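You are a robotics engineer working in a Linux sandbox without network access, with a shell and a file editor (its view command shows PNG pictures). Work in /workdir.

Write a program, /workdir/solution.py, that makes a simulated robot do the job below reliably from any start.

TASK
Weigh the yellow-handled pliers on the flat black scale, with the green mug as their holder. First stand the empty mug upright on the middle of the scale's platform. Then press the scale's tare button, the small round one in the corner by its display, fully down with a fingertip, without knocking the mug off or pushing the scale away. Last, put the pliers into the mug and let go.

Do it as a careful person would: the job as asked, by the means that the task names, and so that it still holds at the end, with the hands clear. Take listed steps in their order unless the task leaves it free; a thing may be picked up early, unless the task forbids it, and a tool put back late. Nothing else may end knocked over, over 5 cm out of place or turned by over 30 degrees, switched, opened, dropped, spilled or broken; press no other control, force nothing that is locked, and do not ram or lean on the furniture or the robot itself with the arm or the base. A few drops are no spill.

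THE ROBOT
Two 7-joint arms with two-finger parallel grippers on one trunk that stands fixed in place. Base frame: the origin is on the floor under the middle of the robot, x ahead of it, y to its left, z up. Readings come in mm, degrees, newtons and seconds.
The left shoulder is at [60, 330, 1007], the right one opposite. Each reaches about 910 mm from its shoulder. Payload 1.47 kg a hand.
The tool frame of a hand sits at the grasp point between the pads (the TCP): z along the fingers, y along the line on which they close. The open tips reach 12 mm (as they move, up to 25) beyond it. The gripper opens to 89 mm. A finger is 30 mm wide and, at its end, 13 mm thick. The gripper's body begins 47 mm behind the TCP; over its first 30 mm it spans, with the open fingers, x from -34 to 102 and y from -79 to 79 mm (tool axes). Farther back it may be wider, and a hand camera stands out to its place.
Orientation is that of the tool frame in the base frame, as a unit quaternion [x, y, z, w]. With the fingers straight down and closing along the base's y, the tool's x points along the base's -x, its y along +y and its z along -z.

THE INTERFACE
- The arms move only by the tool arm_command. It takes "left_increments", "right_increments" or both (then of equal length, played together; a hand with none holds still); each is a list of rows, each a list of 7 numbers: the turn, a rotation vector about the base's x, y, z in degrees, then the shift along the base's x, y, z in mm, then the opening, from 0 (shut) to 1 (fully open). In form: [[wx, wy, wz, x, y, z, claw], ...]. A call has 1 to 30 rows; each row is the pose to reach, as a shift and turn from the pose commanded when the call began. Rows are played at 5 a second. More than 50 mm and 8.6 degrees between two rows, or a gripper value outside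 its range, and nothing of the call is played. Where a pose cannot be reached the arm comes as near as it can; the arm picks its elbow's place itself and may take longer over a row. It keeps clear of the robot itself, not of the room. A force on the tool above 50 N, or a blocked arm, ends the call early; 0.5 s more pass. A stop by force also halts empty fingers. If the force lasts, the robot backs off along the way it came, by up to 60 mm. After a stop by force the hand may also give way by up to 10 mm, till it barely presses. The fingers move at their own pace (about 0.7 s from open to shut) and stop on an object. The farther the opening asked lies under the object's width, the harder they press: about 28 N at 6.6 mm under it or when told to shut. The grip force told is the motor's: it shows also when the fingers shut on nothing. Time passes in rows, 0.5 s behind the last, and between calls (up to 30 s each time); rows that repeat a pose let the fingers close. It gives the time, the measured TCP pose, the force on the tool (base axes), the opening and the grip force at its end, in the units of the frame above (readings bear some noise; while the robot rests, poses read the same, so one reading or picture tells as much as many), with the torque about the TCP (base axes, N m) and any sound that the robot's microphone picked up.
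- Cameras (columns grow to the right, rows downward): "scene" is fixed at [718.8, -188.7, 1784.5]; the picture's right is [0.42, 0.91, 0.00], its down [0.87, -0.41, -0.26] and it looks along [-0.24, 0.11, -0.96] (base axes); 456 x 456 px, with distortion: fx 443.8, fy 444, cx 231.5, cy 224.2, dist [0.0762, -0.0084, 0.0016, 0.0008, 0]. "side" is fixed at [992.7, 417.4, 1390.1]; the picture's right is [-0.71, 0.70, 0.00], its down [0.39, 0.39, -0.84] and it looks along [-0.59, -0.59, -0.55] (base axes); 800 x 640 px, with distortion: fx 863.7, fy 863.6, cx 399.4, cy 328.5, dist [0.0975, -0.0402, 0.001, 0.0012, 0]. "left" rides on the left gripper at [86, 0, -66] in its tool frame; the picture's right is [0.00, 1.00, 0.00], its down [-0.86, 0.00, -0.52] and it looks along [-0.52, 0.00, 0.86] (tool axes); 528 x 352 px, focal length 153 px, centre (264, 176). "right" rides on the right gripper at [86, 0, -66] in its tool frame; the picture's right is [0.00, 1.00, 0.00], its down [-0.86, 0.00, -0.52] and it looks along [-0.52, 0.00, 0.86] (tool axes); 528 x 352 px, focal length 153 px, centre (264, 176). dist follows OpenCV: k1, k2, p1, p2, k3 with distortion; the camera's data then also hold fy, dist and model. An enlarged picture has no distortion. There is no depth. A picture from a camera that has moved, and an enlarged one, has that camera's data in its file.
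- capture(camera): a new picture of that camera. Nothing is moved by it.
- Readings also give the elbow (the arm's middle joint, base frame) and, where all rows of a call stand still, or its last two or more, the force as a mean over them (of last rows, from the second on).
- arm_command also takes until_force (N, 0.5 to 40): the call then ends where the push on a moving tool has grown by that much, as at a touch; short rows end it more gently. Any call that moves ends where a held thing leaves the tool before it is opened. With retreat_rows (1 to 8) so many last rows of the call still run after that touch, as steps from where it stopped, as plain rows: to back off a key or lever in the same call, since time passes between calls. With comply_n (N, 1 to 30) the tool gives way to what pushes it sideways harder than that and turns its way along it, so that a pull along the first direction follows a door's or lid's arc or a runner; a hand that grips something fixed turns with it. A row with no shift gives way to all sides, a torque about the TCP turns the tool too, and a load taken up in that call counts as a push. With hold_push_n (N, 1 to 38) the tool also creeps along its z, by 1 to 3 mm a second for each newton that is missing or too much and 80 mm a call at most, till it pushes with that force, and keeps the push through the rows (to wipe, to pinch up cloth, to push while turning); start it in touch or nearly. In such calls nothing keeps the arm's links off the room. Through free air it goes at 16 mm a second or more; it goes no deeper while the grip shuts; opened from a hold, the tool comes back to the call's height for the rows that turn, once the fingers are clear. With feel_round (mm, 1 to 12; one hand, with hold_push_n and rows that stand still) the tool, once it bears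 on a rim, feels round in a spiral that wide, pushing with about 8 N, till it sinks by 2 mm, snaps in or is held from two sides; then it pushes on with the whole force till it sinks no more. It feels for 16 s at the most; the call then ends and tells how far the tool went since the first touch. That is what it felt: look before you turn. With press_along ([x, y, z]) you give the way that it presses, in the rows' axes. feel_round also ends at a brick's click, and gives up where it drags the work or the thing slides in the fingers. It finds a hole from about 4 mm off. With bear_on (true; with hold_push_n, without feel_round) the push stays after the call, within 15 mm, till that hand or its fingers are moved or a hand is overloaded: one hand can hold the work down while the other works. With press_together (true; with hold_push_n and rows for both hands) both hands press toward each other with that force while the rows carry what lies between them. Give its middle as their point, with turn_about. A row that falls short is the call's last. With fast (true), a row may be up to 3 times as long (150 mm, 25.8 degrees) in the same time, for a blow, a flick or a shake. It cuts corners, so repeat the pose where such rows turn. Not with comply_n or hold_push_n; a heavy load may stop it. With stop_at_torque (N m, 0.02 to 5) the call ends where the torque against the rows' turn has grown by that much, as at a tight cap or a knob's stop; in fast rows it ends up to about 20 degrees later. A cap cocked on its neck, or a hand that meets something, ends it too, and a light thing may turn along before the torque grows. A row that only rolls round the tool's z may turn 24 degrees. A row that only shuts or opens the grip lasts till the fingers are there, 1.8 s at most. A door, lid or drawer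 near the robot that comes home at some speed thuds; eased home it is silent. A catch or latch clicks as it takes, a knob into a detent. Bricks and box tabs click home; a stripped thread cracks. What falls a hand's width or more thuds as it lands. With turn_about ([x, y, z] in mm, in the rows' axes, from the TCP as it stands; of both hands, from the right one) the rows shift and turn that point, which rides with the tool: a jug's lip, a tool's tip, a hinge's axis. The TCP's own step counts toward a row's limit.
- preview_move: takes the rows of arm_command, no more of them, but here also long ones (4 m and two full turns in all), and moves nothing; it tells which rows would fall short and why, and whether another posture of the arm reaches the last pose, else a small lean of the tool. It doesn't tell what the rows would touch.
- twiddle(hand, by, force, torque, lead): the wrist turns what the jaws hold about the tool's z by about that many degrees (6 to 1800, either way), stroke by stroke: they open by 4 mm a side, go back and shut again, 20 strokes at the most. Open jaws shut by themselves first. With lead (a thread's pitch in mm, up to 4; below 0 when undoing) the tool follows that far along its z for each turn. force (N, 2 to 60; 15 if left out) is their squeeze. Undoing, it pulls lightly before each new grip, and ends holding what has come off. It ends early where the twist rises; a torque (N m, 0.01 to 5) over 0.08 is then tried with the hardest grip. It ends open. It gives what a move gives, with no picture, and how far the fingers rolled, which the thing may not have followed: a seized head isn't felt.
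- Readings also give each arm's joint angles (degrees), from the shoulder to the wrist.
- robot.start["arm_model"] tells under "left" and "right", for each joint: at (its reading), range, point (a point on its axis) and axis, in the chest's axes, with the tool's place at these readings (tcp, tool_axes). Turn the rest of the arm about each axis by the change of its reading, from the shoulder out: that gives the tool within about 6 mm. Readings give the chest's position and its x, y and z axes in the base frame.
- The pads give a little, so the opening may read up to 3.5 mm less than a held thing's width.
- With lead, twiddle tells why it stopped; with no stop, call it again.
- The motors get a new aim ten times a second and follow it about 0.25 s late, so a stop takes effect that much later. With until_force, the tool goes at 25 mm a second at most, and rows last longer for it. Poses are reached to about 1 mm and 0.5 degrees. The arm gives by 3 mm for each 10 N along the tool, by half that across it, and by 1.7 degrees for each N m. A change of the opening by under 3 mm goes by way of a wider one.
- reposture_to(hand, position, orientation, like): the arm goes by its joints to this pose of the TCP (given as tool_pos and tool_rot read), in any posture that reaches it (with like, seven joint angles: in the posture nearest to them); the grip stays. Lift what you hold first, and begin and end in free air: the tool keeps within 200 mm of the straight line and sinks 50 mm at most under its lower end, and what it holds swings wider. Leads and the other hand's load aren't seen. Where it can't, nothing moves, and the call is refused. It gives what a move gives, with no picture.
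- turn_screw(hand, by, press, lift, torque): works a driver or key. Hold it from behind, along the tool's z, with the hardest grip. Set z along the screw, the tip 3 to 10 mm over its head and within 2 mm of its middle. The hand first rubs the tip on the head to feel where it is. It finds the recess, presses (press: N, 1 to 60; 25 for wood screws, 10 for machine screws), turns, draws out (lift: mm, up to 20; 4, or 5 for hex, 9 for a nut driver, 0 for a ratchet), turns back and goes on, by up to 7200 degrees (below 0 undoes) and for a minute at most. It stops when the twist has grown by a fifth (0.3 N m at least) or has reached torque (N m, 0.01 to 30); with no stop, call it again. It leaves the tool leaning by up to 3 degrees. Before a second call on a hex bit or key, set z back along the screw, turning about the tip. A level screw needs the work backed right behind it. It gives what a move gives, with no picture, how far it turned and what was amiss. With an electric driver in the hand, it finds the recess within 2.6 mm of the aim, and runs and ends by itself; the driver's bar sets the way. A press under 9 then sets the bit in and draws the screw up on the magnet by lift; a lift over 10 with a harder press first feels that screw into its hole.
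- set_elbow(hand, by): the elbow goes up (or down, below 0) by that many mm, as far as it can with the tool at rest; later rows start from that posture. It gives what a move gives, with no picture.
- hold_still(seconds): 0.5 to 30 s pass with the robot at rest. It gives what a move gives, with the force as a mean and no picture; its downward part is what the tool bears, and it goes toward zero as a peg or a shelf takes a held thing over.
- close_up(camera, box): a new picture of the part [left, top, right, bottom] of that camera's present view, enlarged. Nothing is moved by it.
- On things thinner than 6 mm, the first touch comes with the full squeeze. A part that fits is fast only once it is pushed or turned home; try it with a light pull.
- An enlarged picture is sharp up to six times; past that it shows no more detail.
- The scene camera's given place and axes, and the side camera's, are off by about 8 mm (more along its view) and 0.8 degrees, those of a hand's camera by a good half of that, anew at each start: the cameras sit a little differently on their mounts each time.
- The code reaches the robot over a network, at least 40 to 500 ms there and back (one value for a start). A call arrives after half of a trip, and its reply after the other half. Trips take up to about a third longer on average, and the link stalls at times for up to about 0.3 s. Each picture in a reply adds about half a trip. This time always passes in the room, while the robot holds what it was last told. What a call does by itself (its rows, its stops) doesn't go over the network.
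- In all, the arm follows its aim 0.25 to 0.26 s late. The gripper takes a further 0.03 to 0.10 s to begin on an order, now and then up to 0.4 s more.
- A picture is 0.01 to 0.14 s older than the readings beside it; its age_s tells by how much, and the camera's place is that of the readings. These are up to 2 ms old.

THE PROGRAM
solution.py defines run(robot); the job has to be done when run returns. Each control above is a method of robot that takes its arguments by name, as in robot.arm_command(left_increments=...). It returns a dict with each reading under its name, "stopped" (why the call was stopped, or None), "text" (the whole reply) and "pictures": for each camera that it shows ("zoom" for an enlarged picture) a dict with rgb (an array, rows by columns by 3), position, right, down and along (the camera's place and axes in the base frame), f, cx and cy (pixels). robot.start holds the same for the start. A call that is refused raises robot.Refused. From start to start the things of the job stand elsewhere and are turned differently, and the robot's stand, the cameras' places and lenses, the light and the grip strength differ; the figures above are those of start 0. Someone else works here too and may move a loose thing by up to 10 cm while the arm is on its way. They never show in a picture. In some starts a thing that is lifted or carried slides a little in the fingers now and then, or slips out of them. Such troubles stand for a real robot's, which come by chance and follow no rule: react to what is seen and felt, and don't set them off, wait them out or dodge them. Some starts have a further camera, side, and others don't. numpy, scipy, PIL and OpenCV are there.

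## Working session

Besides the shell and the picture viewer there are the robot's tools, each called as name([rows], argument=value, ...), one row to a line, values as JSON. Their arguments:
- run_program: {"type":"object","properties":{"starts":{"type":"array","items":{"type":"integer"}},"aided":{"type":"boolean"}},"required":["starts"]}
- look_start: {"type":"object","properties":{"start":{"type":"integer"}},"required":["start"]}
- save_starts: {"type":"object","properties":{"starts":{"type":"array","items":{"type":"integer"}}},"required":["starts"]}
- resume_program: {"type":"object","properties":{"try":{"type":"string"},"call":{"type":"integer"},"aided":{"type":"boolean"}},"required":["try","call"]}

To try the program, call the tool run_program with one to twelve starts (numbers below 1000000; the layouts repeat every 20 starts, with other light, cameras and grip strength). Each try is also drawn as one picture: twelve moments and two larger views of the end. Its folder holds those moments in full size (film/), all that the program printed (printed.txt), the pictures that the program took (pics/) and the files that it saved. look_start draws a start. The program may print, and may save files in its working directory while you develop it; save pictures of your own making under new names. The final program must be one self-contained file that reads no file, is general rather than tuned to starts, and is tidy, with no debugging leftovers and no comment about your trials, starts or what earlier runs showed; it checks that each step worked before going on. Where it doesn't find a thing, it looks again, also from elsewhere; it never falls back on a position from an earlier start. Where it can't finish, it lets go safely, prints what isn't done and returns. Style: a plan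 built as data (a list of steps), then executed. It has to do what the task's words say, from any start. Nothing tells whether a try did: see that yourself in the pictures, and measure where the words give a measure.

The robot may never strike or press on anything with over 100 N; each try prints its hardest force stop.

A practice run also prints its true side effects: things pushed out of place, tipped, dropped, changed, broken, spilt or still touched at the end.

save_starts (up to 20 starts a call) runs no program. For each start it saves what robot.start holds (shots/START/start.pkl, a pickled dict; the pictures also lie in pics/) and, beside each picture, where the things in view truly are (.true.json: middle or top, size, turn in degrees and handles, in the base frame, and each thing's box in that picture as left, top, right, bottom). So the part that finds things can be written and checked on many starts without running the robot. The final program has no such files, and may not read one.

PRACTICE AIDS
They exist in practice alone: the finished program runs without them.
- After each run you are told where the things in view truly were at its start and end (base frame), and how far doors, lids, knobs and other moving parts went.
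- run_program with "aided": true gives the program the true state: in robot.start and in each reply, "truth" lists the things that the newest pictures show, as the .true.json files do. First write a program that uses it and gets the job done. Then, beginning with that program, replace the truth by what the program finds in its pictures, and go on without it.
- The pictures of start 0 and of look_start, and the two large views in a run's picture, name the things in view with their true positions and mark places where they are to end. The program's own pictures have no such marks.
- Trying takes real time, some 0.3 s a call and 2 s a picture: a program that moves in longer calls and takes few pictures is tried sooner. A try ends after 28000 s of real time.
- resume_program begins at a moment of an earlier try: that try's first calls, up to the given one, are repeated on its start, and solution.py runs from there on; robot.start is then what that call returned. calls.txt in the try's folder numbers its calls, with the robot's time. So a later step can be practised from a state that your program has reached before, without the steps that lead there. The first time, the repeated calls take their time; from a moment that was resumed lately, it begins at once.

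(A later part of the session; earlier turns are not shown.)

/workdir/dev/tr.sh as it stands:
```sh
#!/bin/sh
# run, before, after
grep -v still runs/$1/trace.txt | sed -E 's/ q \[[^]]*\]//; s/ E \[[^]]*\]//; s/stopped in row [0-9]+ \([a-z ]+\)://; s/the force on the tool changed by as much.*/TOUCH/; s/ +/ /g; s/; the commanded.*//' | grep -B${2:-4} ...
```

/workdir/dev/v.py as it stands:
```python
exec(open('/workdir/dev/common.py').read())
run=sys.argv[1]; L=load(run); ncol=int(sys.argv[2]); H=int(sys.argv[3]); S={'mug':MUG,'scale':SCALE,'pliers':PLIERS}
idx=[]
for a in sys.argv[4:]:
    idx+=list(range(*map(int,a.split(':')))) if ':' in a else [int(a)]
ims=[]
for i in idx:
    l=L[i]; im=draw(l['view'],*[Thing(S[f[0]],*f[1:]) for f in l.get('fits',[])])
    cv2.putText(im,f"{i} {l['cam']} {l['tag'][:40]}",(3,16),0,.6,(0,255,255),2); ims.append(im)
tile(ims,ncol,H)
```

run_program(starts=[2000,2001,2002,2003,2004,2005,2006,2007,2008,2009,2010,2011])

```text
start 2000: the program ran to its end; ended at 214 s after 125 calls; force stops 0; side effects: none; picture: runs/020_start2000/film.png
truly, at the start (base frame, mm): mug middle [767.0, 13.0, 847.0], turned -127.0 degrees; kitchen scale pan top [580.0, 68.0, 818.0], turned 0.0 degrees; kitchen scale tare button middle [635.0, -36.0, 819.0], slid to -0.0 (shut 0.0, open 2.0); pliers middle [553.0, -356.0, 808.0], turned 172.0 degrees; duct tape roll middle [532.0, -174.0, 825.0], turned -52.0 degrees; kitchen scale middle [580.0, 50.0, 809.0], turned 0.0 degrees; pliers handle middle [546.0, -331.0, 809.0], turned to 0.0 degrees (shut 0.0, open 28.0)
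truly, at the end (base frame, mm): mug middle [573.0, 52.0, 865.0], turned -116.0 degrees; kitchen scale pan top [580.0, 68.0, 818.0], turned 0.0 degrees; kitchen scale tare button middle [635.0, -36.0, 819.0], slid to -0.0 (shut 0.0, open 2.0); pliers middle [583.0, 79.0, 899.0], turned 36.0 degrees; roller wheel middle [558.0, -439.0, 816.0], turned to -0.2 degrees (shut 0.0, open 360.0); seam roller middle [519.0, -501.0, 812.0], turned -122.0 degrees; pliers handle middle [601.0, 62.0, 909.0], turned to 0.1 degrees (shut 0.0, open 28.0); duct tape roll middle [532.0, -174.0, 825.0], turned -52.0 degrees; tape release button middle [596.0, -582.0, 817.0], slid to -0.0 (shut 0.0, open 3.0); tape measure middle [573.0, -609.0, 817.0], turned -21.0 degrees; tape strip middle [699.0, -460.0, 800.0], turned -86.0 degrees; kitchen scale middle [580.0, 50.0, 809.0], turned 0.0 degrees; measuring tape middle [610.0, -651.0, 817.0], slid to 44.0 (shut 0.0, open 50.0); pencil middle [325.0, -655.0, 804.0], turned -98.0 degrees; tape strip middle [705.0, -168.0, 800.0], turned -87.0 degrees; measuring tape middle [657.0, -669.0, 817.0], slid to 50.0 (shut 0.0, open 50.0)
truly, parts that move: kitchen scale tare button slides from 0 (shut) to 2 (open) mm: -0 at the start, -0 to 2 on the way, -0 at the end; pliers handle turns from 0 (shut) to 28 (open) degrees: 0 at the start, 0 to 0.1 on the way, 0.1 at the end; roller wheel turns from 0 (shut) to 360 (open) degrees: -0.2 at the start, -0.2 to -0.2 on the way, -0.2 at the end; tape release button slides from 0 (shut) to 3 (open) mm: -0 at the start, -0 to -0 on the way, -0 at the end; measuring tape slides from 0 (shut) to 50 (open) mm: 44 at the start, 44 to 50 on the way, 50 at the end
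Done.
t=207 pics=63 real=486

start 2001: the program ran to its end; ended at 238 s after 127 calls; force stops 0; side effects: none; picture: runs/020_start2001/film.png
truly, at the start (base frame, mm): mug middle [769.0, 66.0, 847.0], turned 42.0 degrees; kitchen scale pan top [580.0, 118.0, 818.0], turned 0.0 degrees; kitchen scale tare button middle [635.0, 14.0, 819.0], slid to -0.0 (shut 0.0, open 2.0); pliers middle [598.0, -275.0, 808.0], turned 29.0 degrees; duct tape roll middle [532.0, -124.0, 825.0], turned -52.0 degrees; kitchen scale middle [580.0, 100.0, 809.0], turned 0.0 degrees; pliers handle middle [618.0, -291.0, 809.0], turned to 0.0 degrees (shut 0.0, open 28.0); roller wheel middle [558.0, -389.0, 816.0], turned to -0.2 degrees (shut 0.0, open 360.0)
truly, at the end (base frame, mm): mug middle [591.0, 133.0, 865.0], turned 53.0 degrees; kitchen scale pan top [580.0, 118.0, 818.0], turned 0.0 degrees; kitchen scale tare button middle [635.0, 14.0, 819.0], slid to -0.0 (shut 0.0, open 2.0); pliers middle [581.0, 131.0, 899.0], turned 36.0 degrees; roller wheel middle [558.0, -389.0, 816.0], turned to -0.2 degrees (shut 0.0, open 360.0); seam roller middle [519.0, -451.0, 812.0], turned -122.0 degrees; pliers handle middle [600.0, 114.0, 908.0], turned to 0.0 degrees (shut 0.0, open 28.0); tape release button middle [596.0, -532.0, 817.0], slid to -0.0 (shut 0.0, open 3.0); tape measure middle [573.0, -559.0, 817.0], turned -21.0 degrees; tape strip middle [699.0, -410.0, 800.0], turned -86.0 degrees; duct tape roll middle [532.0, -124.0, 825.0], turned -52.0 degrees; kitchen scale middle [580.0, 100.0, 809.0], turned 0.0 degrees; pencil middle [325.0, -605.0, 804.0], turned -98.0 degrees; measuring tape middle [657.0, -619.0, 817.0], slid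 to 50.0 (shut 0.0, open 50.0); paint brush middle [260.0, -630.0, 808.0], turned 94.0 degrees
truly, parts that move: kitchen scale tare button slides from 0 (shut) to 2 (open) mm: -0 at the start, -0 to 2 on the way, -0 at the end; pliers handle turns from 0 (shut) to 28 (open) degrees: 0 at the start, 0 to 0 on the way, 0 at the end; roller wheel turns from 0 (shut) to 360 (open) degrees: -0.2 at the start, -0.2 to -0.2 on the way, -0.2 at the end; tape release button slides from 0 (shut) to 3 (open) mm: -0 at the start, -0 to -0 on the way, -0 at the end; measuring tape slides from 0 (shut) to 50 (open) mm: 50 at the start, 44 to 50 on the way, 50 at the end
Done.
t=228 pics=63 real=527

start 2002: the program ran to its end; ended at 271 s after 125 calls; force stops 0; side effects: none; picture: runs/020_start2002/film.png
truly, at the start (base frame, mm): mug middle [853.0, 26.0, 847.0], turned 88.0 degrees; kitchen scale pan top [580.0, 118.0, 818.0], turned 0.0 degrees; kitchen scale tare button middle [635.0, 14.0, 819.0], slid to -0.0 (shut 0.0, open 2.0); pliers middle [594.0, -247.0, 808.0], turned 8.0 degrees; duct tape roll middle [532.0, -124.0, 825.0], turned -52.0 degrees; kitchen scale middle [580.0, 100.0, 809.0], turned 0.0 degrees; pliers handle middle [607.0, -270.0, 809.0], turned to 0.0 degrees (shut 0.0, open 28.0)
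truly, at the end (base frame, mm): mug middle [581.0, 137.0, 865.0], turned 85.0 degrees; kitchen scale pan top [580.0, 118.0, 818.0], turned 0.0 degrees; kitchen scale tare button middle [635.0, 14.0, 819.0], slid to -0.0 (shut 0.0, open 2.0); pliers middle [581.0, 132.0, 899.0], turned 38.0 degrees; roller wheel middle [558.0, -389.0, 816.0], turned to -0.2 degrees (shut 0.0, open 360.0); seam roller middle [519.0, -451.0, 812.0], turned -122.0 degrees; pliers handle middle [599.0, 115.0, 908.0], turned to 0.3 degrees (shut 0.0, open 28.0); tape release button middle [596.0, -532.0, 817.0], slid to -0.0 (shut 0.0, open 3.0); tape measure middle [573.0, -559.0, 817.0], turned -21.0 degrees; duct tape roll middle [532.0, -124.0, 825.0], turned -52.0 degrees; tape strip middle [699.0, -410.0, 800.0], turned -86.0 degrees; measuring tape middle [610.0, -601.0, 817.0], slid to 44.0 (shut 0.0, open 50.0); kitchen scale middle [580.0, 100.0, 809.0], turned 0.0 degrees; pencil middle [325.0, -605.0, 804.0], turned -98.0 degrees; measuring tape middle [657.0, -619.0, 817.0], slid to 50.0 (shut 0.0, open 50.0)
truly, parts that move: kitchen scale tare button slides from 0 (shut) to 2 (open) mm: -0 at the start, -0 to 2 on the way, -0 at the end; pliers handle turns from 0 (shut) to 28 (open) degrees: 0 at the start, 0 to 0.3 on the way, 0.3 at the end; roller wheel turns from 0 (shut) to 360 (open) degrees: -0.2 at the start, -0.2 to -0.2 on the way, -0.2 at the end; tape release button slides from 0 (shut) to 3 (open) mm: -0 at the start, -0 to -0 on the way, -0 at the end; measuring tape slides from 0 (shut) to 50 (open) mm: 44 at the start, 44 to 50 on the way, 50 at the end
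Done.
t=258 pics=63 real=543

start 2003: the program ran to its end; ended at 355 s after 171 calls; force stops 0; side effects: none; picture: runs/020_start2003/film.png
truly, at the start (base frame, mm): mug middle [752.0, 16.0, 847.0], turned 1.0 degrees; kitchen scale pan top [580.0, 118.0, 818.0], turned 0.0 degrees; kitchen scale tare button middle [635.0, 14.0, 819.0], slid to -0.0 (shut 0.0, open 2.0); pliers middle [557.0, -267.0, 808.0], turned 146.0 degrees; kitchen scale middle [580.0, 100.0, 809.0], turned 0.0 degrees; duct tape roll middle [532.0, -124.0, 825.0], turned -52.0 degrees; pliers handle middle [562.0, -242.0, 809.0], turned to 0.0 degrees (shut 0.0, open 28.0)
truly, at the end (base frame, mm): mug middle [597.0, 114.0, 865.0], turned 2.0 degrees; kitchen scale pan top [580.0, 118.0, 818.0], turned 0.0 degrees; kitchen scale tare button middle [635.0, 14.0, 819.0], slid to -0.0 (shut 0.0, open 2.0); pliers middle [580.0, 126.0, 899.0], turned 38.0 degrees; roller wheel middle [558.0, -389.0, 816.0], turned to -0.2 degrees (shut 0.0, open 360.0); seam roller middle [519.0, -451.0, 812.0], turned -122.0 degrees; pliers handle middle [598.0, 110.0, 909.0], turned to -0.0 degrees (shut 0.0, open 28.0); tape release button middle [596.0, -532.0, 817.0], slid to -0.0 (shut 0.0, open 3.0); tape measure middle [573.0, -559.0, 817.0], turned -21.0 degrees; duct tape roll middle [532.0, -124.0, 825.0], turned -52.0 degrees; tape strip middle [699.0, -410.0, 800.0], turned -86.0 degrees; measuring tape middle [610.0, -601.0, 817.0], slid to 44.0 (shut 0.0, open 50.0); kitchen scale middle [580.0, 100.0, 809.0], turned 0.0 degrees; pencil middle [325.0, -605.0, 804.0], turned -98.0 degrees; measuring tape middle [657.0, -619.0, 817.0], slid to 50.0 (shut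 0.0, open 50.0)
truly, parts that move: kitchen scale tare button slides from 0 (shut) to 2 (open) mm: -0 at the start, -0 to 2 on the way, -0 at the end; pliers handle turns from 0 (shut) to 28 (open) degrees: 0 at the start, 0 to 0 on the way, -0 at the end; roller wheel turns from 0 (shut) to 360 (open) degrees: -0.2 at the start, -0.2 to -0.2 on the way, -0.2 at the end; tape release button slides from 0 (shut) to 3 (open) mm: -0 at the start, -0 to -0 on the way, -0 at the end; measuring tape slides from 0 (shut) to 50 (open) mm: 44 at the start, 44 to 50 on the way, 50 at the end
stand the mug on the middle of the platform: the mug can't be seen at the expected place
put the pliers into the mug: the hand doesn't hold the pliers
Done.
t=343 pics=91 real=695

start 2004: the program ran to its end; ended at 292 s after 125 calls; force stops 0; side effects: none; picture: runs/020_start2004/film.png
truly, at the start (base frame, mm): mug middle [773.0, 78.0, 847.0], turned -41.0 degrees; kitchen scale pan top [580.0, 168.0, 818.0], turned 0.0 degrees; kitchen scale tare button middle [635.0, 64.0, 819.0], slid to -0.0 (shut 0.0, open 2.0); pliers middle [580.0, -223.0, 808.0], turned -121.0 degrees; duct tape roll middle [532.0, -74.0, 825.0], turned -52.0 degrees; kitchen scale middle [580.0, 150.0, 809.0], turned 0.0 degrees; pliers handle middle [554.0, -220.0, 809.0], turned to 0.0 degrees (shut 0.0, open 28.0)
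truly, at the end (base frame, mm): mug middle [598.0, 163.0, 865.0], turned -10.0 degrees; kitchen scale pan top [580.0, 168.0, 818.0], turned 0.0 degrees; kitchen scale tare button middle [635.0, 64.0, 819.0], slid to -0.0 (shut 0.0, open 2.0); pliers middle [579.0, 179.0, 899.0], turned 48.0 degrees; roller wheel middle [558.0, -339.0, 816.0], turned to -0.2 degrees (shut 0.0, open 360.0); seam roller middle [519.0, -401.0, 812.0], turned -122.0 degrees; pliers handle middle [601.0, 164.0, 909.0], turned to 1.9 degrees (shut 0.0, open 28.0); tape release button middle [596.0, -482.0, 817.0], slid to -0.0 (shut 0.0, open 3.0); tape measure middle [573.0, -509.0, 817.0], turned -21.0 degrees; tape strip middle [699.0, -360.0, 800.0], turned -86.0 degrees; measuring tape middle [610.0, -551.0, 817.0], slid to 44.0 (shut 0.0, open 50.0); kitchen scale middle [580.0, 150.0, 809.0], turned 0.0 degrees; duct tape roll middle [532.0, -74.0, 825.0], turned -52.0 degrees; pencil middle [325.0, -555.0, 804.0], turned -98.0 degrees; measuring tape middle [657.0, -569.0, 817.0], slid to 50.0 (shut 0.0, open 50.0); eraser middle [375.0, -630.0, 806.0], turned -65.0 degrees
truly, parts that move: kitchen scale tare button slides from 0 (shut) to 2 (open) mm: -0 at the start, -0 to 2 on the way, -0 at the end; pliers handle turns from 0 (shut) to 28 (open) degrees: 0 at the start, 0 to 1.9 on the way, 1.9 at the end; roller wheel turns from 0 (shut) to 360 (open) degrees: -0.2 at the start, -0.2 to -0.2 on the way, -0.2 at the end; tape release button slides from 0 (shut) to 3 (open) mm: -0 at the start, -0 to -0 on the way, -0 at the end; measuring tape slides from 0 (shut) to 50 (open) mm: 44 at the start, 44 to 50 on the way, 50 at the end
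Done.
t=278 pics=63 real=561

start 2005: the program ran to its end; ended at 274 s after 152 calls; force stops 0; side effects: none; picture: runs/020_start2005/film.png
truly, at the start (base frame, mm): mug middle [775.0, 5.0, 847.0], turned 82.0 degrees; kitchen scale pan top [580.0, 68.0, 818.0], turned 0.0 degrees; kitchen scale tare button middle [635.0, -36.0, 819.0], slid to -0.0 (shut 0.0, open 2.0); pliers middle [579.0, -295.0, 808.0], turned 2.0 degrees; duct tape roll middle [532.0, -174.0, 825.0], turned -52.0 degrees; kitchen scale middle [580.0, 50.0, 809.0], turned 0.0 degrees
truly, at the end (base frame, mm): mug middle [584.0, 84.0, 865.0], turned 71.0 degrees; kitchen scale pan top [580.0, 68.0, 818.0], turned 0.0 degrees; kitchen scale tare button middle [635.0, -36.0, 819.0], slid to -0.0 (shut 0.0, open 2.0); pliers middle [580.0, 79.0, 899.0], turned 39.0 degrees; roller wheel middle [558.0, -439.0, 816.0], turned to -0.2 degrees (shut 0.0, open 360.0); seam roller middle [519.0, -501.0, 812.0], turned -122.0 degrees; pliers handle middle [598.0, 63.0, 909.0], turned to 0.0 degrees (shut 0.0, open 28.0); duct tape roll middle [532.0, -174.0, 825.0], turned -52.0 degrees; tape release button middle [596.0, -582.0, 817.0], slid to -0.0 (shut 0.0, open 3.0); tape measure middle [573.0, -609.0, 817.0], turned -21.0 degrees; tape strip middle [699.0, -460.0, 800.0], turned -86.0 degrees; measuring tape middle [610.0, -651.0, 817.0], slid to 44.0 (shut 0.0, open 50.0); kitchen scale middle [580.0, 50.0, 809.0], turned 0.0 degrees; pencil middle [325.0, -655.0, 804.0], turned -98.0 degrees; measuring tape middle [657.0, -669.0, 817.0], slid to 50.0 (shut 0.0, open 50.0); tape strip middle [705.0, -168.0, 800.0], turned -87.0 degrees
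truly, parts that move: kitchen scale tare button slides from 0 (shut) to 2 (open) mm: -0 at the start, -0 to 2 on the way, -0 at the end; pliers handle turns from 0 (shut) to 28 (open) degrees: 0 at the start, 0 to 0 on the way, 0 at the end; roller wheel turns from 0 (shut) to 360 (open) degrees: -0.2 at the start, -0.2 to -0.2 on the way, -0.2 at the end; tape release button slides from 0 (shut) to 3 (open) mm: -0 at the start, -0 to -0 on the way, -0 at the end; measuring tape slides from 0 (shut) to 50 (open) mm: 44 at the start, 44 to 50 on the way, 50 at the end
stand the mug on the middle of the platform: the hand doesn't hold the mug
Done.
t=264 pics=79 real=631

start 2006: the program ran to its end; ended at 215 s after 125 calls; force stops 0; side effects: none; picture: runs/020_start2006/film.png
truly, at the start (base frame, mm): mug middle [882.0, 44.0, 847.0], turned 69.0 degrees; kitchen scale pan top [580.0, 168.0, 818.0], turned 0.0 degrees; kitchen scale tare button middle [635.0, 64.0, 819.0], slid to -0.0 (shut 0.0, open 2.0); pliers middle [530.0, -240.0, 808.0], turned -37.0 degrees; duct tape roll middle [532.0, -74.0, 825.0], turned -52.0 degrees; pliers handle middle [524.0, -265.0, 809.0], turned to 0.0 degrees (shut 0.0, open 28.0); kitchen scale middle [580.0, 150.0, 809.0], turned 0.0 degrees; roller wheel middle [558.0, -339.0, 816.0], turned to -0.2 degrees (shut 0.0, open 360.0)
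truly, at the end (base frame, mm): mug middle [581.0, 185.0, 865.0], turned 79.0 degrees; kitchen scale pan top [580.0, 168.0, 818.0], turned 0.0 degrees; kitchen scale tare button middle [635.0, 64.0, 819.0], slid to -0.0 (shut 0.0, open 2.0); pliers middle [578.0, 180.0, 899.0], turned 47.0 degrees; roller wheel middle [558.0, -339.0, 816.0], turned to -0.2 degrees (shut 0.0, open 360.0); seam roller middle [519.0, -401.0, 812.0], turned -122.0 degrees; pliers handle middle [599.0, 165.0, 909.0], turned to 0.8 degrees (shut 0.0, open 28.0); tape release button middle [596.0, -482.0, 817.0], slid to -0.0 (shut 0.0, open 3.0); tape measure middle [573.0, -509.0, 817.0], turned -21.0 degrees; measuring tape middle [610.0, -551.0, 817.0], slid to 44.0 (shut 0.0, open 50.0); tape strip middle [699.0, -360.0, 800.0], turned -86.0 degrees; kitchen scale middle [580.0, 150.0, 809.0], turned 0.0 degrees; pencil middle [325.0, -555.0, 804.0], turned -98.0 degrees; duct tape roll middle [532.0, -74.0, 825.0], turned -52.0 degrees; measuring tape middle [657.0, -569.0, 817.0], slid to 50.0 (shut 0.0, open 50.0); eraser middle [375.0, -630.0, 806.0], turned -65.0 degrees
truly, parts that move: kitchen scale tare button slides from 0 (shut) to 2 (open) mm: -0 at the start, -0 to 2 on the way, -0 at the end; pliers handle turns from 0 (shut) to 28 (open) degrees: 0 at the start, 0 to 0.8 on the way, 0.8 at the end; roller wheel turns from 0 (shut) to 360 (open) degrees: -0.2 at the start, -0.2 to -0.2 on the way, -0.2 at the end; tape release button slides from 0 (shut) to 3 (open) mm: -0 at the start, -0 to -0 on the way, -0 at the end; measuring tape slides from 0 (shut) to 50 (open) mm: 44 at the start, 44 to 50 on the way, 50 at the end
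Done.
t=204 pics=63 real=473

start 2007: the program ran to its end; ended at 231 s after 133 calls; force stops 0; side effects: none; picture: runs/020_start2007/film.png
truly, at the start (base frame, mm): mug middle [886.0, 52.0, 847.0], turned -32.0 degrees; kitchen scale pan top [580.0, 168.0, 818.0], turned 0.0 degrees; kitchen scale tare button middle [635.0, 64.0, 819.0], slid to -0.0 (shut 0.0, open 2.0); pliers middle [582.0, -275.0, 808.0], turned 5.0 degrees; duct tape roll middle [532.0, -74.0, 825.0], turned -52.0 degrees; kitchen scale middle [580.0, 150.0, 809.0], turned 0.0 degrees
truly, at the end (base frame, mm): mug middle [598.0, 164.0, 865.0], turned -6.0 degrees; kitchen scale pan top [580.0, 168.0, 818.0], turned 0.0 degrees; kitchen scale tare button middle [635.0, 64.0, 819.0], slid to -0.0 (shut 0.0, open 2.0); pliers middle [581.0, 177.0, 899.0], turned 40.0 degrees; roller wheel middle [559.0, -338.0, 816.0], turned to -0.2 degrees (shut 0.0, open 360.0); seam roller middle [520.0, -401.0, 812.0], turned -122.0 degrees; pliers handle middle [600.0, 162.0, 908.0], turned to 0.1 degrees (shut 0.0, open 28.0); tape release button middle [596.0, -481.0, 817.0], slid to -0.0 (shut 0.0, open 3.0); tape measure middle [573.0, -508.0, 817.0], turned -21.0 degrees; tape strip middle [699.0, -360.0, 800.0], turned -85.0 degrees; duct tape roll middle [532.0, -74.0, 825.0], turned -52.0 degrees; measuring tape middle [611.0, -551.0, 817.0], slid to 44.0 (shut 0.0, open 50.0); kitchen scale middle [580.0, 150.0, 809.0], turned 0.0 degrees; pencil middle [325.0, -555.0, 804.0], turned -98.0 degrees; measuring tape middle [657.0, -569.0, 817.0], slid to 50.0 (shut 0.0, open 50.0); eraser middle [375.0, -630.0, 806.0], turned -65.0 degrees
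truly, parts that move: kitchen scale tare button slides from 0 (shut) to 2 (open) mm: -0 at the start, -0 to 2 on the way, -0 at the end; pliers handle turns from 0 (shut) to 28 (open) degrees: 0 at the start, 0 to 0.1 on the way, 0.1 at the end; roller wheel turns from 0 (shut) to 360 (open) degrees: -0.2 at the start, -0.2 to -0.2 on the way, -0.2 at the end; tape release button slides from 0 (shut) to 3 (open) mm: -0 at the start, -0 to -0 on the way, -0 at the end; measuring tape slides from 0 (shut) to 50 (open) mm: 44 at the start, 44 to 50 on the way, 50 at the end
Done.
t=221 pics=68 real=501

start 2008: the program ran to its end; ended at 296 s after 143 calls; force stops 0; side effects: none; picture: runs/020_start2008/film.png
truly, at the start (base frame, mm): mug middle [799.0, 27.0, 847.0], turned 139.0 degrees; kitchen scale pan top [580.0, 118.0, 818.0], turned 0.0 degrees; kitchen scale tare button middle [635.0, 14.0, 819.0], slid to -0.0 (shut 0.0, open 2.0); pliers middle [580.0, -273.0, 808.0], turned -121.0 degrees; duct tape roll middle [532.0, -124.0, 825.0], turned -52.0 degrees; kitchen scale middle [580.0, 100.0, 809.0], turned 0.0 degrees; pliers handle middle [554.0, -270.0, 809.0], turned to 0.0 degrees (shut 0.0, open 28.0)
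truly, at the end (base frame, mm): mug middle [569.0, 127.0, 865.0], turned 130.0 degrees; kitchen scale pan top [580.0, 118.0, 818.0], turned 0.0 degrees; kitchen scale tare button middle [635.0, 14.0, 819.0], slid to -0.0 (shut 0.0, open 2.0); pliers middle [582.0, 126.0, 899.0], turned 41.0 degrees; roller wheel middle [558.0, -389.0, 816.0], turned to -0.2 degrees (shut 0.0, open 360.0); seam roller middle [519.0, -451.0, 812.0], turned -122.0 degrees; pliers handle middle [601.0, 110.0, 909.0], turned to -0.0 degrees (shut 0.0, open 28.0); tape release button middle [596.0, -532.0, 817.0], slid to -0.0 (shut 0.0, open 3.0); tape measure middle [573.0, -559.0, 817.0], turned -21.0 degrees; duct tape roll middle [532.0, -124.0, 825.0], turned -52.0 degrees; tape strip middle [699.0, -410.0, 800.0], turned -86.0 degrees; measuring tape middle [610.0, -601.0, 817.0], slid to 44.0 (shut 0.0, open 50.0); kitchen scale middle [580.0, 100.0, 809.0], turned 0.0 degrees; pencil middle [325.0, -605.0, 804.0], turned -98.0 degrees; measuring tape middle [657.0, -619.0, 817.0], slid to 50.0 (shut 0.0, open 50.0)
truly, parts that move: kitchen scale tare button slides from 0 (shut) to 2 (open) mm: -0 at the start, -0 to 2 on the way, -0 at the end; pliers handle turns from 0 (shut) to 28 (open) degrees: 0 at the start, 0 to 0 on the way, -0 at the end; roller wheel turns from 0 (shut) to 360 (open) degrees: -0.2 at the start, -0.2 to -0.2 on the way, -0.2 at the end; tape release button slides from 0 (shut) to 3 (open) mm: -0 at the start, -0 to -0 on the way, -0 at the end; measuring tape slides from 0 (shut) to 50 (open) mm: 44 at the start, 44 to 50 on the way, 50 at the end
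stand the mug on the middle of the platform: the mug can't be seen at the expected place
Done.
t=285 pics=75 real=639

start 2009: the program ran to its end; ended at 217 s after 125 calls; force stops 0; side effects: none; picture: runs/020_start2009/film.png
truly, at the start (base frame, mm): mug middle [847.0, 86.0, 847.0], turned -159.0 degrees; kitchen scale pan top [580.0, 168.0, 818.0], turned 0.0 degrees; kitchen scale tare button middle [635.0, 64.0, 819.0], slid to -0.0 (shut 0.0, open 2.0); pliers middle [570.0, -260.0, 808.0], turned 0.0 degrees; duct tape roll middle [532.0, -74.0, 825.0], turned -52.0 degrees; kitchen scale middle [580.0, 150.0, 809.0], turned 0.0 degrees; pliers handle middle [581.0, -284.0, 809.0], turned to 0.0 degrees (shut 0.0, open 28.0); roller wheel middle [558.0, -339.0, 816.0], turned to -0.2 degrees (shut 0.0, open 360.0); seam roller middle [519.0, -401.0, 812.0], turned -122.0 degrees
truly, at the end (base frame, mm): mug middle [561.0, 159.0, 865.0], turned -163.0 degrees; kitchen scale pan top [580.0, 168.0, 818.0], turned 0.0 degrees; kitchen scale tare button middle [635.0, 64.0, 819.0], slid to -0.0 (shut 0.0, open 2.0); pliers middle [577.0, 177.0, 899.0], turned 47.0 degrees; roller wheel middle [558.0, -339.0, 816.0], turned to -0.2 degrees (shut 0.0, open 360.0); seam roller middle [519.0, -401.0, 812.0], turned -122.0 degrees; pliers handle middle [597.0, 163.0, 908.0], turned to 0.5 degrees (shut 0.0, open 28.0); tape release button middle [596.0, -482.0, 817.0], slid to -0.0 (shut 0.0, open 3.0); tape measure middle [573.0, -509.0, 817.0], turned -21.0 degrees; tape strip middle [699.0, -360.0, 800.0], turned -86.0 degrees; duct tape roll middle [532.0, -74.0, 825.0], turned -52.0 degrees; kitchen scale middle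 [580.0, 150.0, 809.0], turned 0.0 degrees; pencil middle [325.0, -555.0, 804.0], turned -98.0 degrees; measuring tape middle [657.0, -569.0, 817.0], slid to 50.0 (shut 0.0, open 50.0); paint brush middle [260.0, -580.0, 808.0], turned 94.0 degrees
truly, parts that move: kitchen scale tare button slides from 0 (shut) to 2 (open) mm: -0 at the start, -0 to 2 on the way, -0 at the end; pliers handle turns from 0 (shut) to 28 (open) degrees: 0 at the start, 0 to 0.5 on the way, 0.5 at the end; roller wheel turns from 0 (shut) to 360 (open) degrees: -0.2 at the start, -0.2 to -0.2 on the way, -0.2 at the end; tape release button slides from 0 (shut) to 3 (open) mm: -0 at the start, -0 to -0 on the way, -0 at the end; measuring tape slides from 0 (shut) to 50 (open) mm: 50 at the start, 44 to 50 on the way, 50 at the end
Done.
t=205 pics=63 real=480

start 2010: the program ran to its end; ended at 258 s after 120 calls; force stops 0; side effects: none; picture: runs/020_start2010/film.png
truly, at the start (base frame, mm): mug middle [754.0, -14.0, 847.0], turned -83.0 degrees; kitchen scale pan top [580.0, 118.0, 818.0], turned 0.0 degrees; kitchen scale tare button middle [635.0, 14.0, 819.0], slid to -0.0 (shut 0.0, open 2.0); pliers middle [519.0, -270.0, 808.0], turned 173.0 degrees; kitchen scale middle [580.0, 100.0, 809.0], turned 0.0 degrees; duct tape roll middle [532.0, -124.0, 825.0], turned -52.0 degrees; pliers handle middle [512.0, -245.0, 809.0], turned to 0.0 degrees (shut 0.0, open 28.0)
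truly, at the end (base frame, mm): mug middle [570.0, 100.0, 865.0], turned -119.0 degrees; kitchen scale pan top [580.0, 118.0, 818.0], turned 0.0 degrees; kitchen scale tare button middle [635.0, 14.0, 819.0], slid to -0.0 (shut 0.0, open 2.0); pliers middle [578.0, 128.0, 899.0], turned 43.0 degrees; roller wheel middle [558.0, -389.0, 816.0], turned to -0.2 degrees (shut 0.0, open 360.0); seam roller middle [519.0, -451.0, 812.0], turned -122.0 degrees; pliers handle middle [598.0, 114.0, 908.0], turned to 0.0 degrees (shut 0.0, open 28.0); duct tape roll middle [532.0, -124.0, 825.0], turned -52.0 degrees; tape release button middle [596.0, -532.0, 817.0], slid to -0.0 (shut 0.0, open 3.0); tape measure middle [573.0, -559.0, 817.0], turned -21.0 degrees; tape strip middle [699.0, -410.0, 800.0], turned -86.0 degrees; measuring tape middle [610.0, -601.0, 817.0], slid to 44.0 (shut 0.0, open 50.0); kitchen scale middle [580.0, 100.0, 809.0], turned 0.0 degrees; pencil middle [325.0, -605.0, 804.0], turned -98.0 degrees; measuring tape middle [657.0, -619.0, 817.0], slid to 50.0 (shut 0.0, open 50.0); tape strip middle [705.0, -118.0, 800.0], turned -87.0 degrees
truly, parts that move: kitchen scale tare button slides from 0 (shut) to 2 (open) mm: -0 at the start, -0 to 2 on the way, -0 at the end; pliers handle turns from 0 (shut) to 28 (open) degrees: 0 at the start, 0 to 0 on the way, 0 at the end; roller wheel turns from 0 (shut) to 360 (open) degrees: -0.2 at the start, -0.2 to -0.2 on the way, -0.2 at the end; tape release button slides from 0 (shut) to 3 (open) mm: -0 at the start, -0 to -0 on the way, -0 at the end; measuring tape slides from 0 (shut) to 50 (open) mm: 44 at the start, 44 to 50 on the way, 50 at the end
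stand the mug on the middle of the platform: the hand doesn't hold the mug
Done.
t=244 pics=58 real=502

start 2011: the program ran to its end; ended at 256 s after 128 calls; force stops 0; side effects: none; picture: runs/020_start2011/film.png
truly, at the start (base frame, mm): mug middle [771.0, 73.0, 847.0], turned 15.0 degrees; kitchen scale pan top [580.0, 118.0, 818.0], turned 0.0 degrees; kitchen scale tare button middle [635.0, 14.0, 819.0], slid to -0.0 (shut 0.0, open 2.0); pliers middle [662.0, -266.0, 808.0], turned -87.0 degrees; duct tape roll middle [532.0, -124.0, 825.0], turned -52.0 degrees; kitchen scale middle [580.0, 100.0, 809.0], turned 0.0 degrees
truly, at the end (base frame, mm): mug middle [596.0, 122.0, 865.0], turned 13.0 degrees; kitchen scale pan top [580.0, 118.0, 818.0], turned 0.0 degrees; kitchen scale tare button middle [635.0, 14.0, 819.0], slid to -0.0 (shut 0.0, open 2.0); pliers middle [581.0, 129.0, 899.0], turned 45.0 degrees; roller wheel middle [558.0, -389.0, 816.0], turned to -0.2 degrees (shut 0.0, open 360.0); seam roller middle [519.0, -451.0, 812.0], turned -122.0 degrees; pliers handle middle [600.0, 112.0, 909.0], turned to 1.4 degrees (shut 0.0, open 28.0); tape release button middle [596.0, -532.0, 817.0], slid to -0.0 (shut 0.0, open 3.0); tape measure middle [573.0, -559.0, 817.0], turned -21.0 degrees; duct tape roll middle [532.0, -124.0, 825.0], turned -52.0 degrees; tape strip middle [699.0, -410.0, 800.0], turned -86.0 degrees; kitchen scale middle [580.0, 100.0, 809.0], turned 0.0 degrees; pencil middle [325.0, -605.0, 804.0], turned -98.0 degrees; measuring tape middle [657.0, -619.0, 817.0], slid to 50.0 (shut 0.0, open 50.0)
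truly, parts that move: kitchen scale tare button slides from 0 (shut) to 2 (open) mm: -0 at the start, -0 to 2 on the way, -0 at the end; pliers handle turns from 0 (shut) to 28 (open) degrees: 0 at the start, 0 to 1.4 on the way, 1.4 at the end; roller wheel turns from 0 (shut) to 360 (open) degrees: -0.2 at the start, -0.2 to -0.2 on the way, -0.2 at the end; tape release button slides from 0 (shut) to 3 (open) mm: -0 at the start, -0 to -0 on the way, -0 at the end; measuring tape slides from 0 (shut) to 50 (open) mm: 50 at the start, 44 to 50 on the way, 50 at the end
Done.
t=246 pics=63 real=512
```

```bash
cd /workdir; for r in 2005 2010; do echo == $r; dev/tr.sh 020_start$r 9 9; done; cat > dev/end.py <<'E'
E
```

```text
== 2005
SEE 21 ['r'] mug [770.7 -13.8 893.7] yaw 81 tilt 0 gape 0 s 0.93
 46.2 r pick_mug/approach/go [745.6 -38.2 930.1 43.9 29.8] F [0.7, 0.3, 0.9] gap 88.9 0.0 
SEE 22 ['r'] mug [770.7 -13.9 893.7] yaw 82 tilt 0 gape 0 s 0.92
 48.8 r pick_mug/approach/go [757.8 -26.4 899.5 43.9 29.8] F [0.0, -0.1, -0.5] gap 88.9 0.0 
SEE 23 ['r'] mug [771.2 -13.5 893.7] yaw 83 tilt 0 gape 0 s 0.70
 51.4 r pick_mug/approach/go [770.8 -13.2 869.7 43.9 29.8] F [0.4, 0.4, -0.6] gap 88.9 0.1 
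SEE 24 ['r'] mug [771.2 -13.2 893.7] yaw 83 tilt 0 gape 0 s 0.61
 53.1 r pick_mug/lift/grip [771. -13.7 870. 43.9 29.8] F [0.8, -1.0, 1.6] gap 79.1 27.7 
 55.3 r pick_mug/lift/go [770.9 -12.9 919.3 43.8 29.9] F [0.1, -0.1, 1.9] gap 44.7 0.0 
PRINT stand the mug on the middle of the platform: the hand doesn't hold the mug
 56.8 r clear_hand/let_go/grip [770.5 -12.7 917.9 43.9 29.8] F [0.2, 0.1, 0.5] gap 88.6 0.1 
 58.6 r clear_hand [745.9 -37.6 979.1 43.9 29.9] F [-0.6, -0.4, -0.4] gap 88.6 0.1 
 59.8 r clear_hand [ 745.5 -38.1 1033.8 43.9 29.8] F [-0.2, 0.0, -0.7] gap 88.6 0.2 
 62.2 r clear_hand/swing [ 475.7 -389.2 1113.3 67.2 52.1] F [-0.2, -0.7, -0.6] gap 88.6 0.0 
SEE 25 ['s', 'l', 'r'] scale [578.6 48.9 816.7] yaw 0 tilt 0 gape 0 s 0.84
SEE 25 ['s', 'l', 'r'] NONE mug 0:0.00/0 0:0.00/0 14:0.00/14 26:0.02/29
SEE 31 ['s', 'l', 'r'] mug [763.1 -20.3 893.7] yaw 78 tilt 0 gape 0 s 0.40 0:0.40/0 0:0.29/0 14:0.45/3 26:0.43/3
SEE 34 ['s', 'l', 'r'] mug [763.4 -20.2 893.7] yaw 79 tilt 0 gape 0 s 0.51 0:0.51/0 0:0.35/0 14:0.54/2 26:0.53/2
YELLOW 0.0 0.0
== 2010
SEE 23 ['l'] mug [751.5 3.4 894.9] yaw -82 tilt 0 gape 0 s 0.81
 67.1 l pick_mug/approach/go [752.2 3.3 870.2 -45.4 25. ] F [0.2, -0.9, 0.2] gap 88.8 0.0 
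SEE 24 ['l'] mug [751.8 2.8 894.9] yaw -84 tilt 0 gape 0 s 0.49
 69.5 l pick_mug/lift/grip [752.3 3.6 870.3 -45.4 25.1] F [0.2, -0.3, -0.1] gap 79.2 28.3 
 72.0 l pick_mug/lift/go [750.8 2.5 919. -45.4 25. ] F [0.1, 0.4, -2.3] gap 79.2 28.0 
SEAT 25 mug [750. 1.6 945.5] yaw -83 tilt 3 gape 0 s 0.45 shift [ 0.8 0.3 -1.9] turn [ 2. -1.6 0.4]
 78.8 l carry_mug/go [751. 2.3 915.2 -45.4 25. ] F [0.0, 0.5, -2.0] gap 79.2 27.5 
 82.3 l carry_mug/go [578.6 115.5 920.6 -77.1 26.8] F [1.9, -0.5, 2.4] gap 79.6 27.8 
 83.6 l carry_mug/go [578.9 115.3 920.4 -77.2 26.9] F [-0.1, -2.5, 8.6] gap 79.6 27.7 
PRINT stand the mug on the middle of the platform: the hand doesn't hold the mug
 87.0 l clear_hand [578.8 115.9 919.4 -77.1 26.7] F [-0.2, -0.4, -3.1] gap 79.6 27.9 TOUCH
 88.6 l clear_hand/let_go/grip [577.8 116.3 919.7 -77.1 26.7] F [0.0, -0.3, -1.5] gap 88.8 0.0 
 90.7 l clear_hand [571.1 147.8 982.5 -77.5 26.7] F [-0.4, 0.0, -0.9] gap 88.8 0.0 
 92.3 l clear_hand [ 571.8 147.3 1035. -77.3 26.7] F [0.6, 0.0, 0.4] gap 88.8 0.0 
 95.2 l clear_hand/swing [ 477.7 373.5 1114.4 -69.4 52.1] F [0.3, 0.5, -0.1] gap 88.8 0.1 
SEE 27 ['s', 'l', 'r'] scale [580.1 99.6 817.9] yaw -0 tilt 0 gape 0 s 0.73
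SEE 27 ['s', 'l', 'r'] mug [578.9 115.6 912.9] yaw -119 tilt 0 gape 0 s 0.56 0:0.30/0 0:0.56/0 14:0.56/1 26:0.56/1
 107.2 l press_tare/swing [ 626.4 17.7 1034.9 -61.4 0.1] F [0.0, -0.1, 0.3] gap 88.8 0.0 
 109.1 l press_tare/grip [ 626.4 18.2 1035.1 -61. 0.3] F [-0.2, -0.1, 0.8] gap 0.1 22.7 
```

```bash
cd /workdir; sed -E 's/ q \[[^]]*\]//; s/ E \[[^]]*\]//; s/ +/ /g' runs/020_start2010/trace.txt | grep -B10 -A4 "PRINT stand" | cut -c1-230;  python3 dev/v.py 020_start2010 3 380 24:30
```

```text
SEE 24 ['l'] mug [751.8 2.8 894.9] yaw -84 tilt 0 gape 0 s 0.49
 69.5 l pick_mug/lift/grip [752.3 3.6 870.3 -45.4 25.1] F [0.2, -0.3, -0.1] gap 79.2 28.3 
 72.0 l pick_mug/lift/go [750.8 2.5 919. -45.4 25. ] F [0.1, 0.4, -2.3] gap 79.2 28.0 
 still [([0.14, 0.03, -2.94], [0.02, -0.02, 0.01]), ([-0.05, -0.22, 0.06], [0.0, 0.01, 0.0])]
 still [([-0.15, 0.01, -2.92], [0.01, 0.01, -0.03]), ([0.22, 0.03, -0.14], [0.03, -0.03, 0.01])]
SEAT 25 mug [750. 1.6 945.5] yaw -83 tilt 3 gape 0 s 0.45 shift [ 0.8 0.3 -1.9] turn [ 2. -1.6 0.4]
 78.8 l carry_mug/go [751. 2.3 915.2 -45.4 25. ] F [0.0, 0.5, -2.0] gap 79.2 27.5 
 82.3 l carry_mug/go [578.6 115.5 920.6 -77.1 26.8] F [1.9, -0.5, 2.4] gap 79.6 27.8 
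 83.6 l carry_mug/go [578.9 115.3 920.4 -77.2 26.9] F [-0.1, -2.5, 8.6] gap 79.6 27.7 
 still [([0.43, -2.05, 9.03], [0.0, 0.18, 0.0]), ([0.09, -0.18, 0.27], [-0.01, 0.02, 0.0])]
PRINT stand the mug on the middle of the platform: the hand doesn't hold the mug
 87.0 l clear_hand [578.8 115.9 919.4 -77.1 26.7] F [-0.2, -0.4, -3.1] gap 79.6 27.9 stopped in row 1 (left hand): the force on the tool changed by as much as was asked; the commanded p 
 88.6 l clear_hand/let_go/grip [577.8 116.3 919.7 -77.1 26.7] F [0.0, -0.3, -1.5] gap 88.8 0.0 
 90.7 l clear_hand [571.1 147.8 982.5 -77.5 26.7] F [-0.4, 0.0, -0.9] gap 88.8 0.0 
 92.3 l clear_hand [ 571.8 147.3 1035. -77.3 26.7] F [0.6, 0.0, 0.4] gap 88.8 0.0 
```

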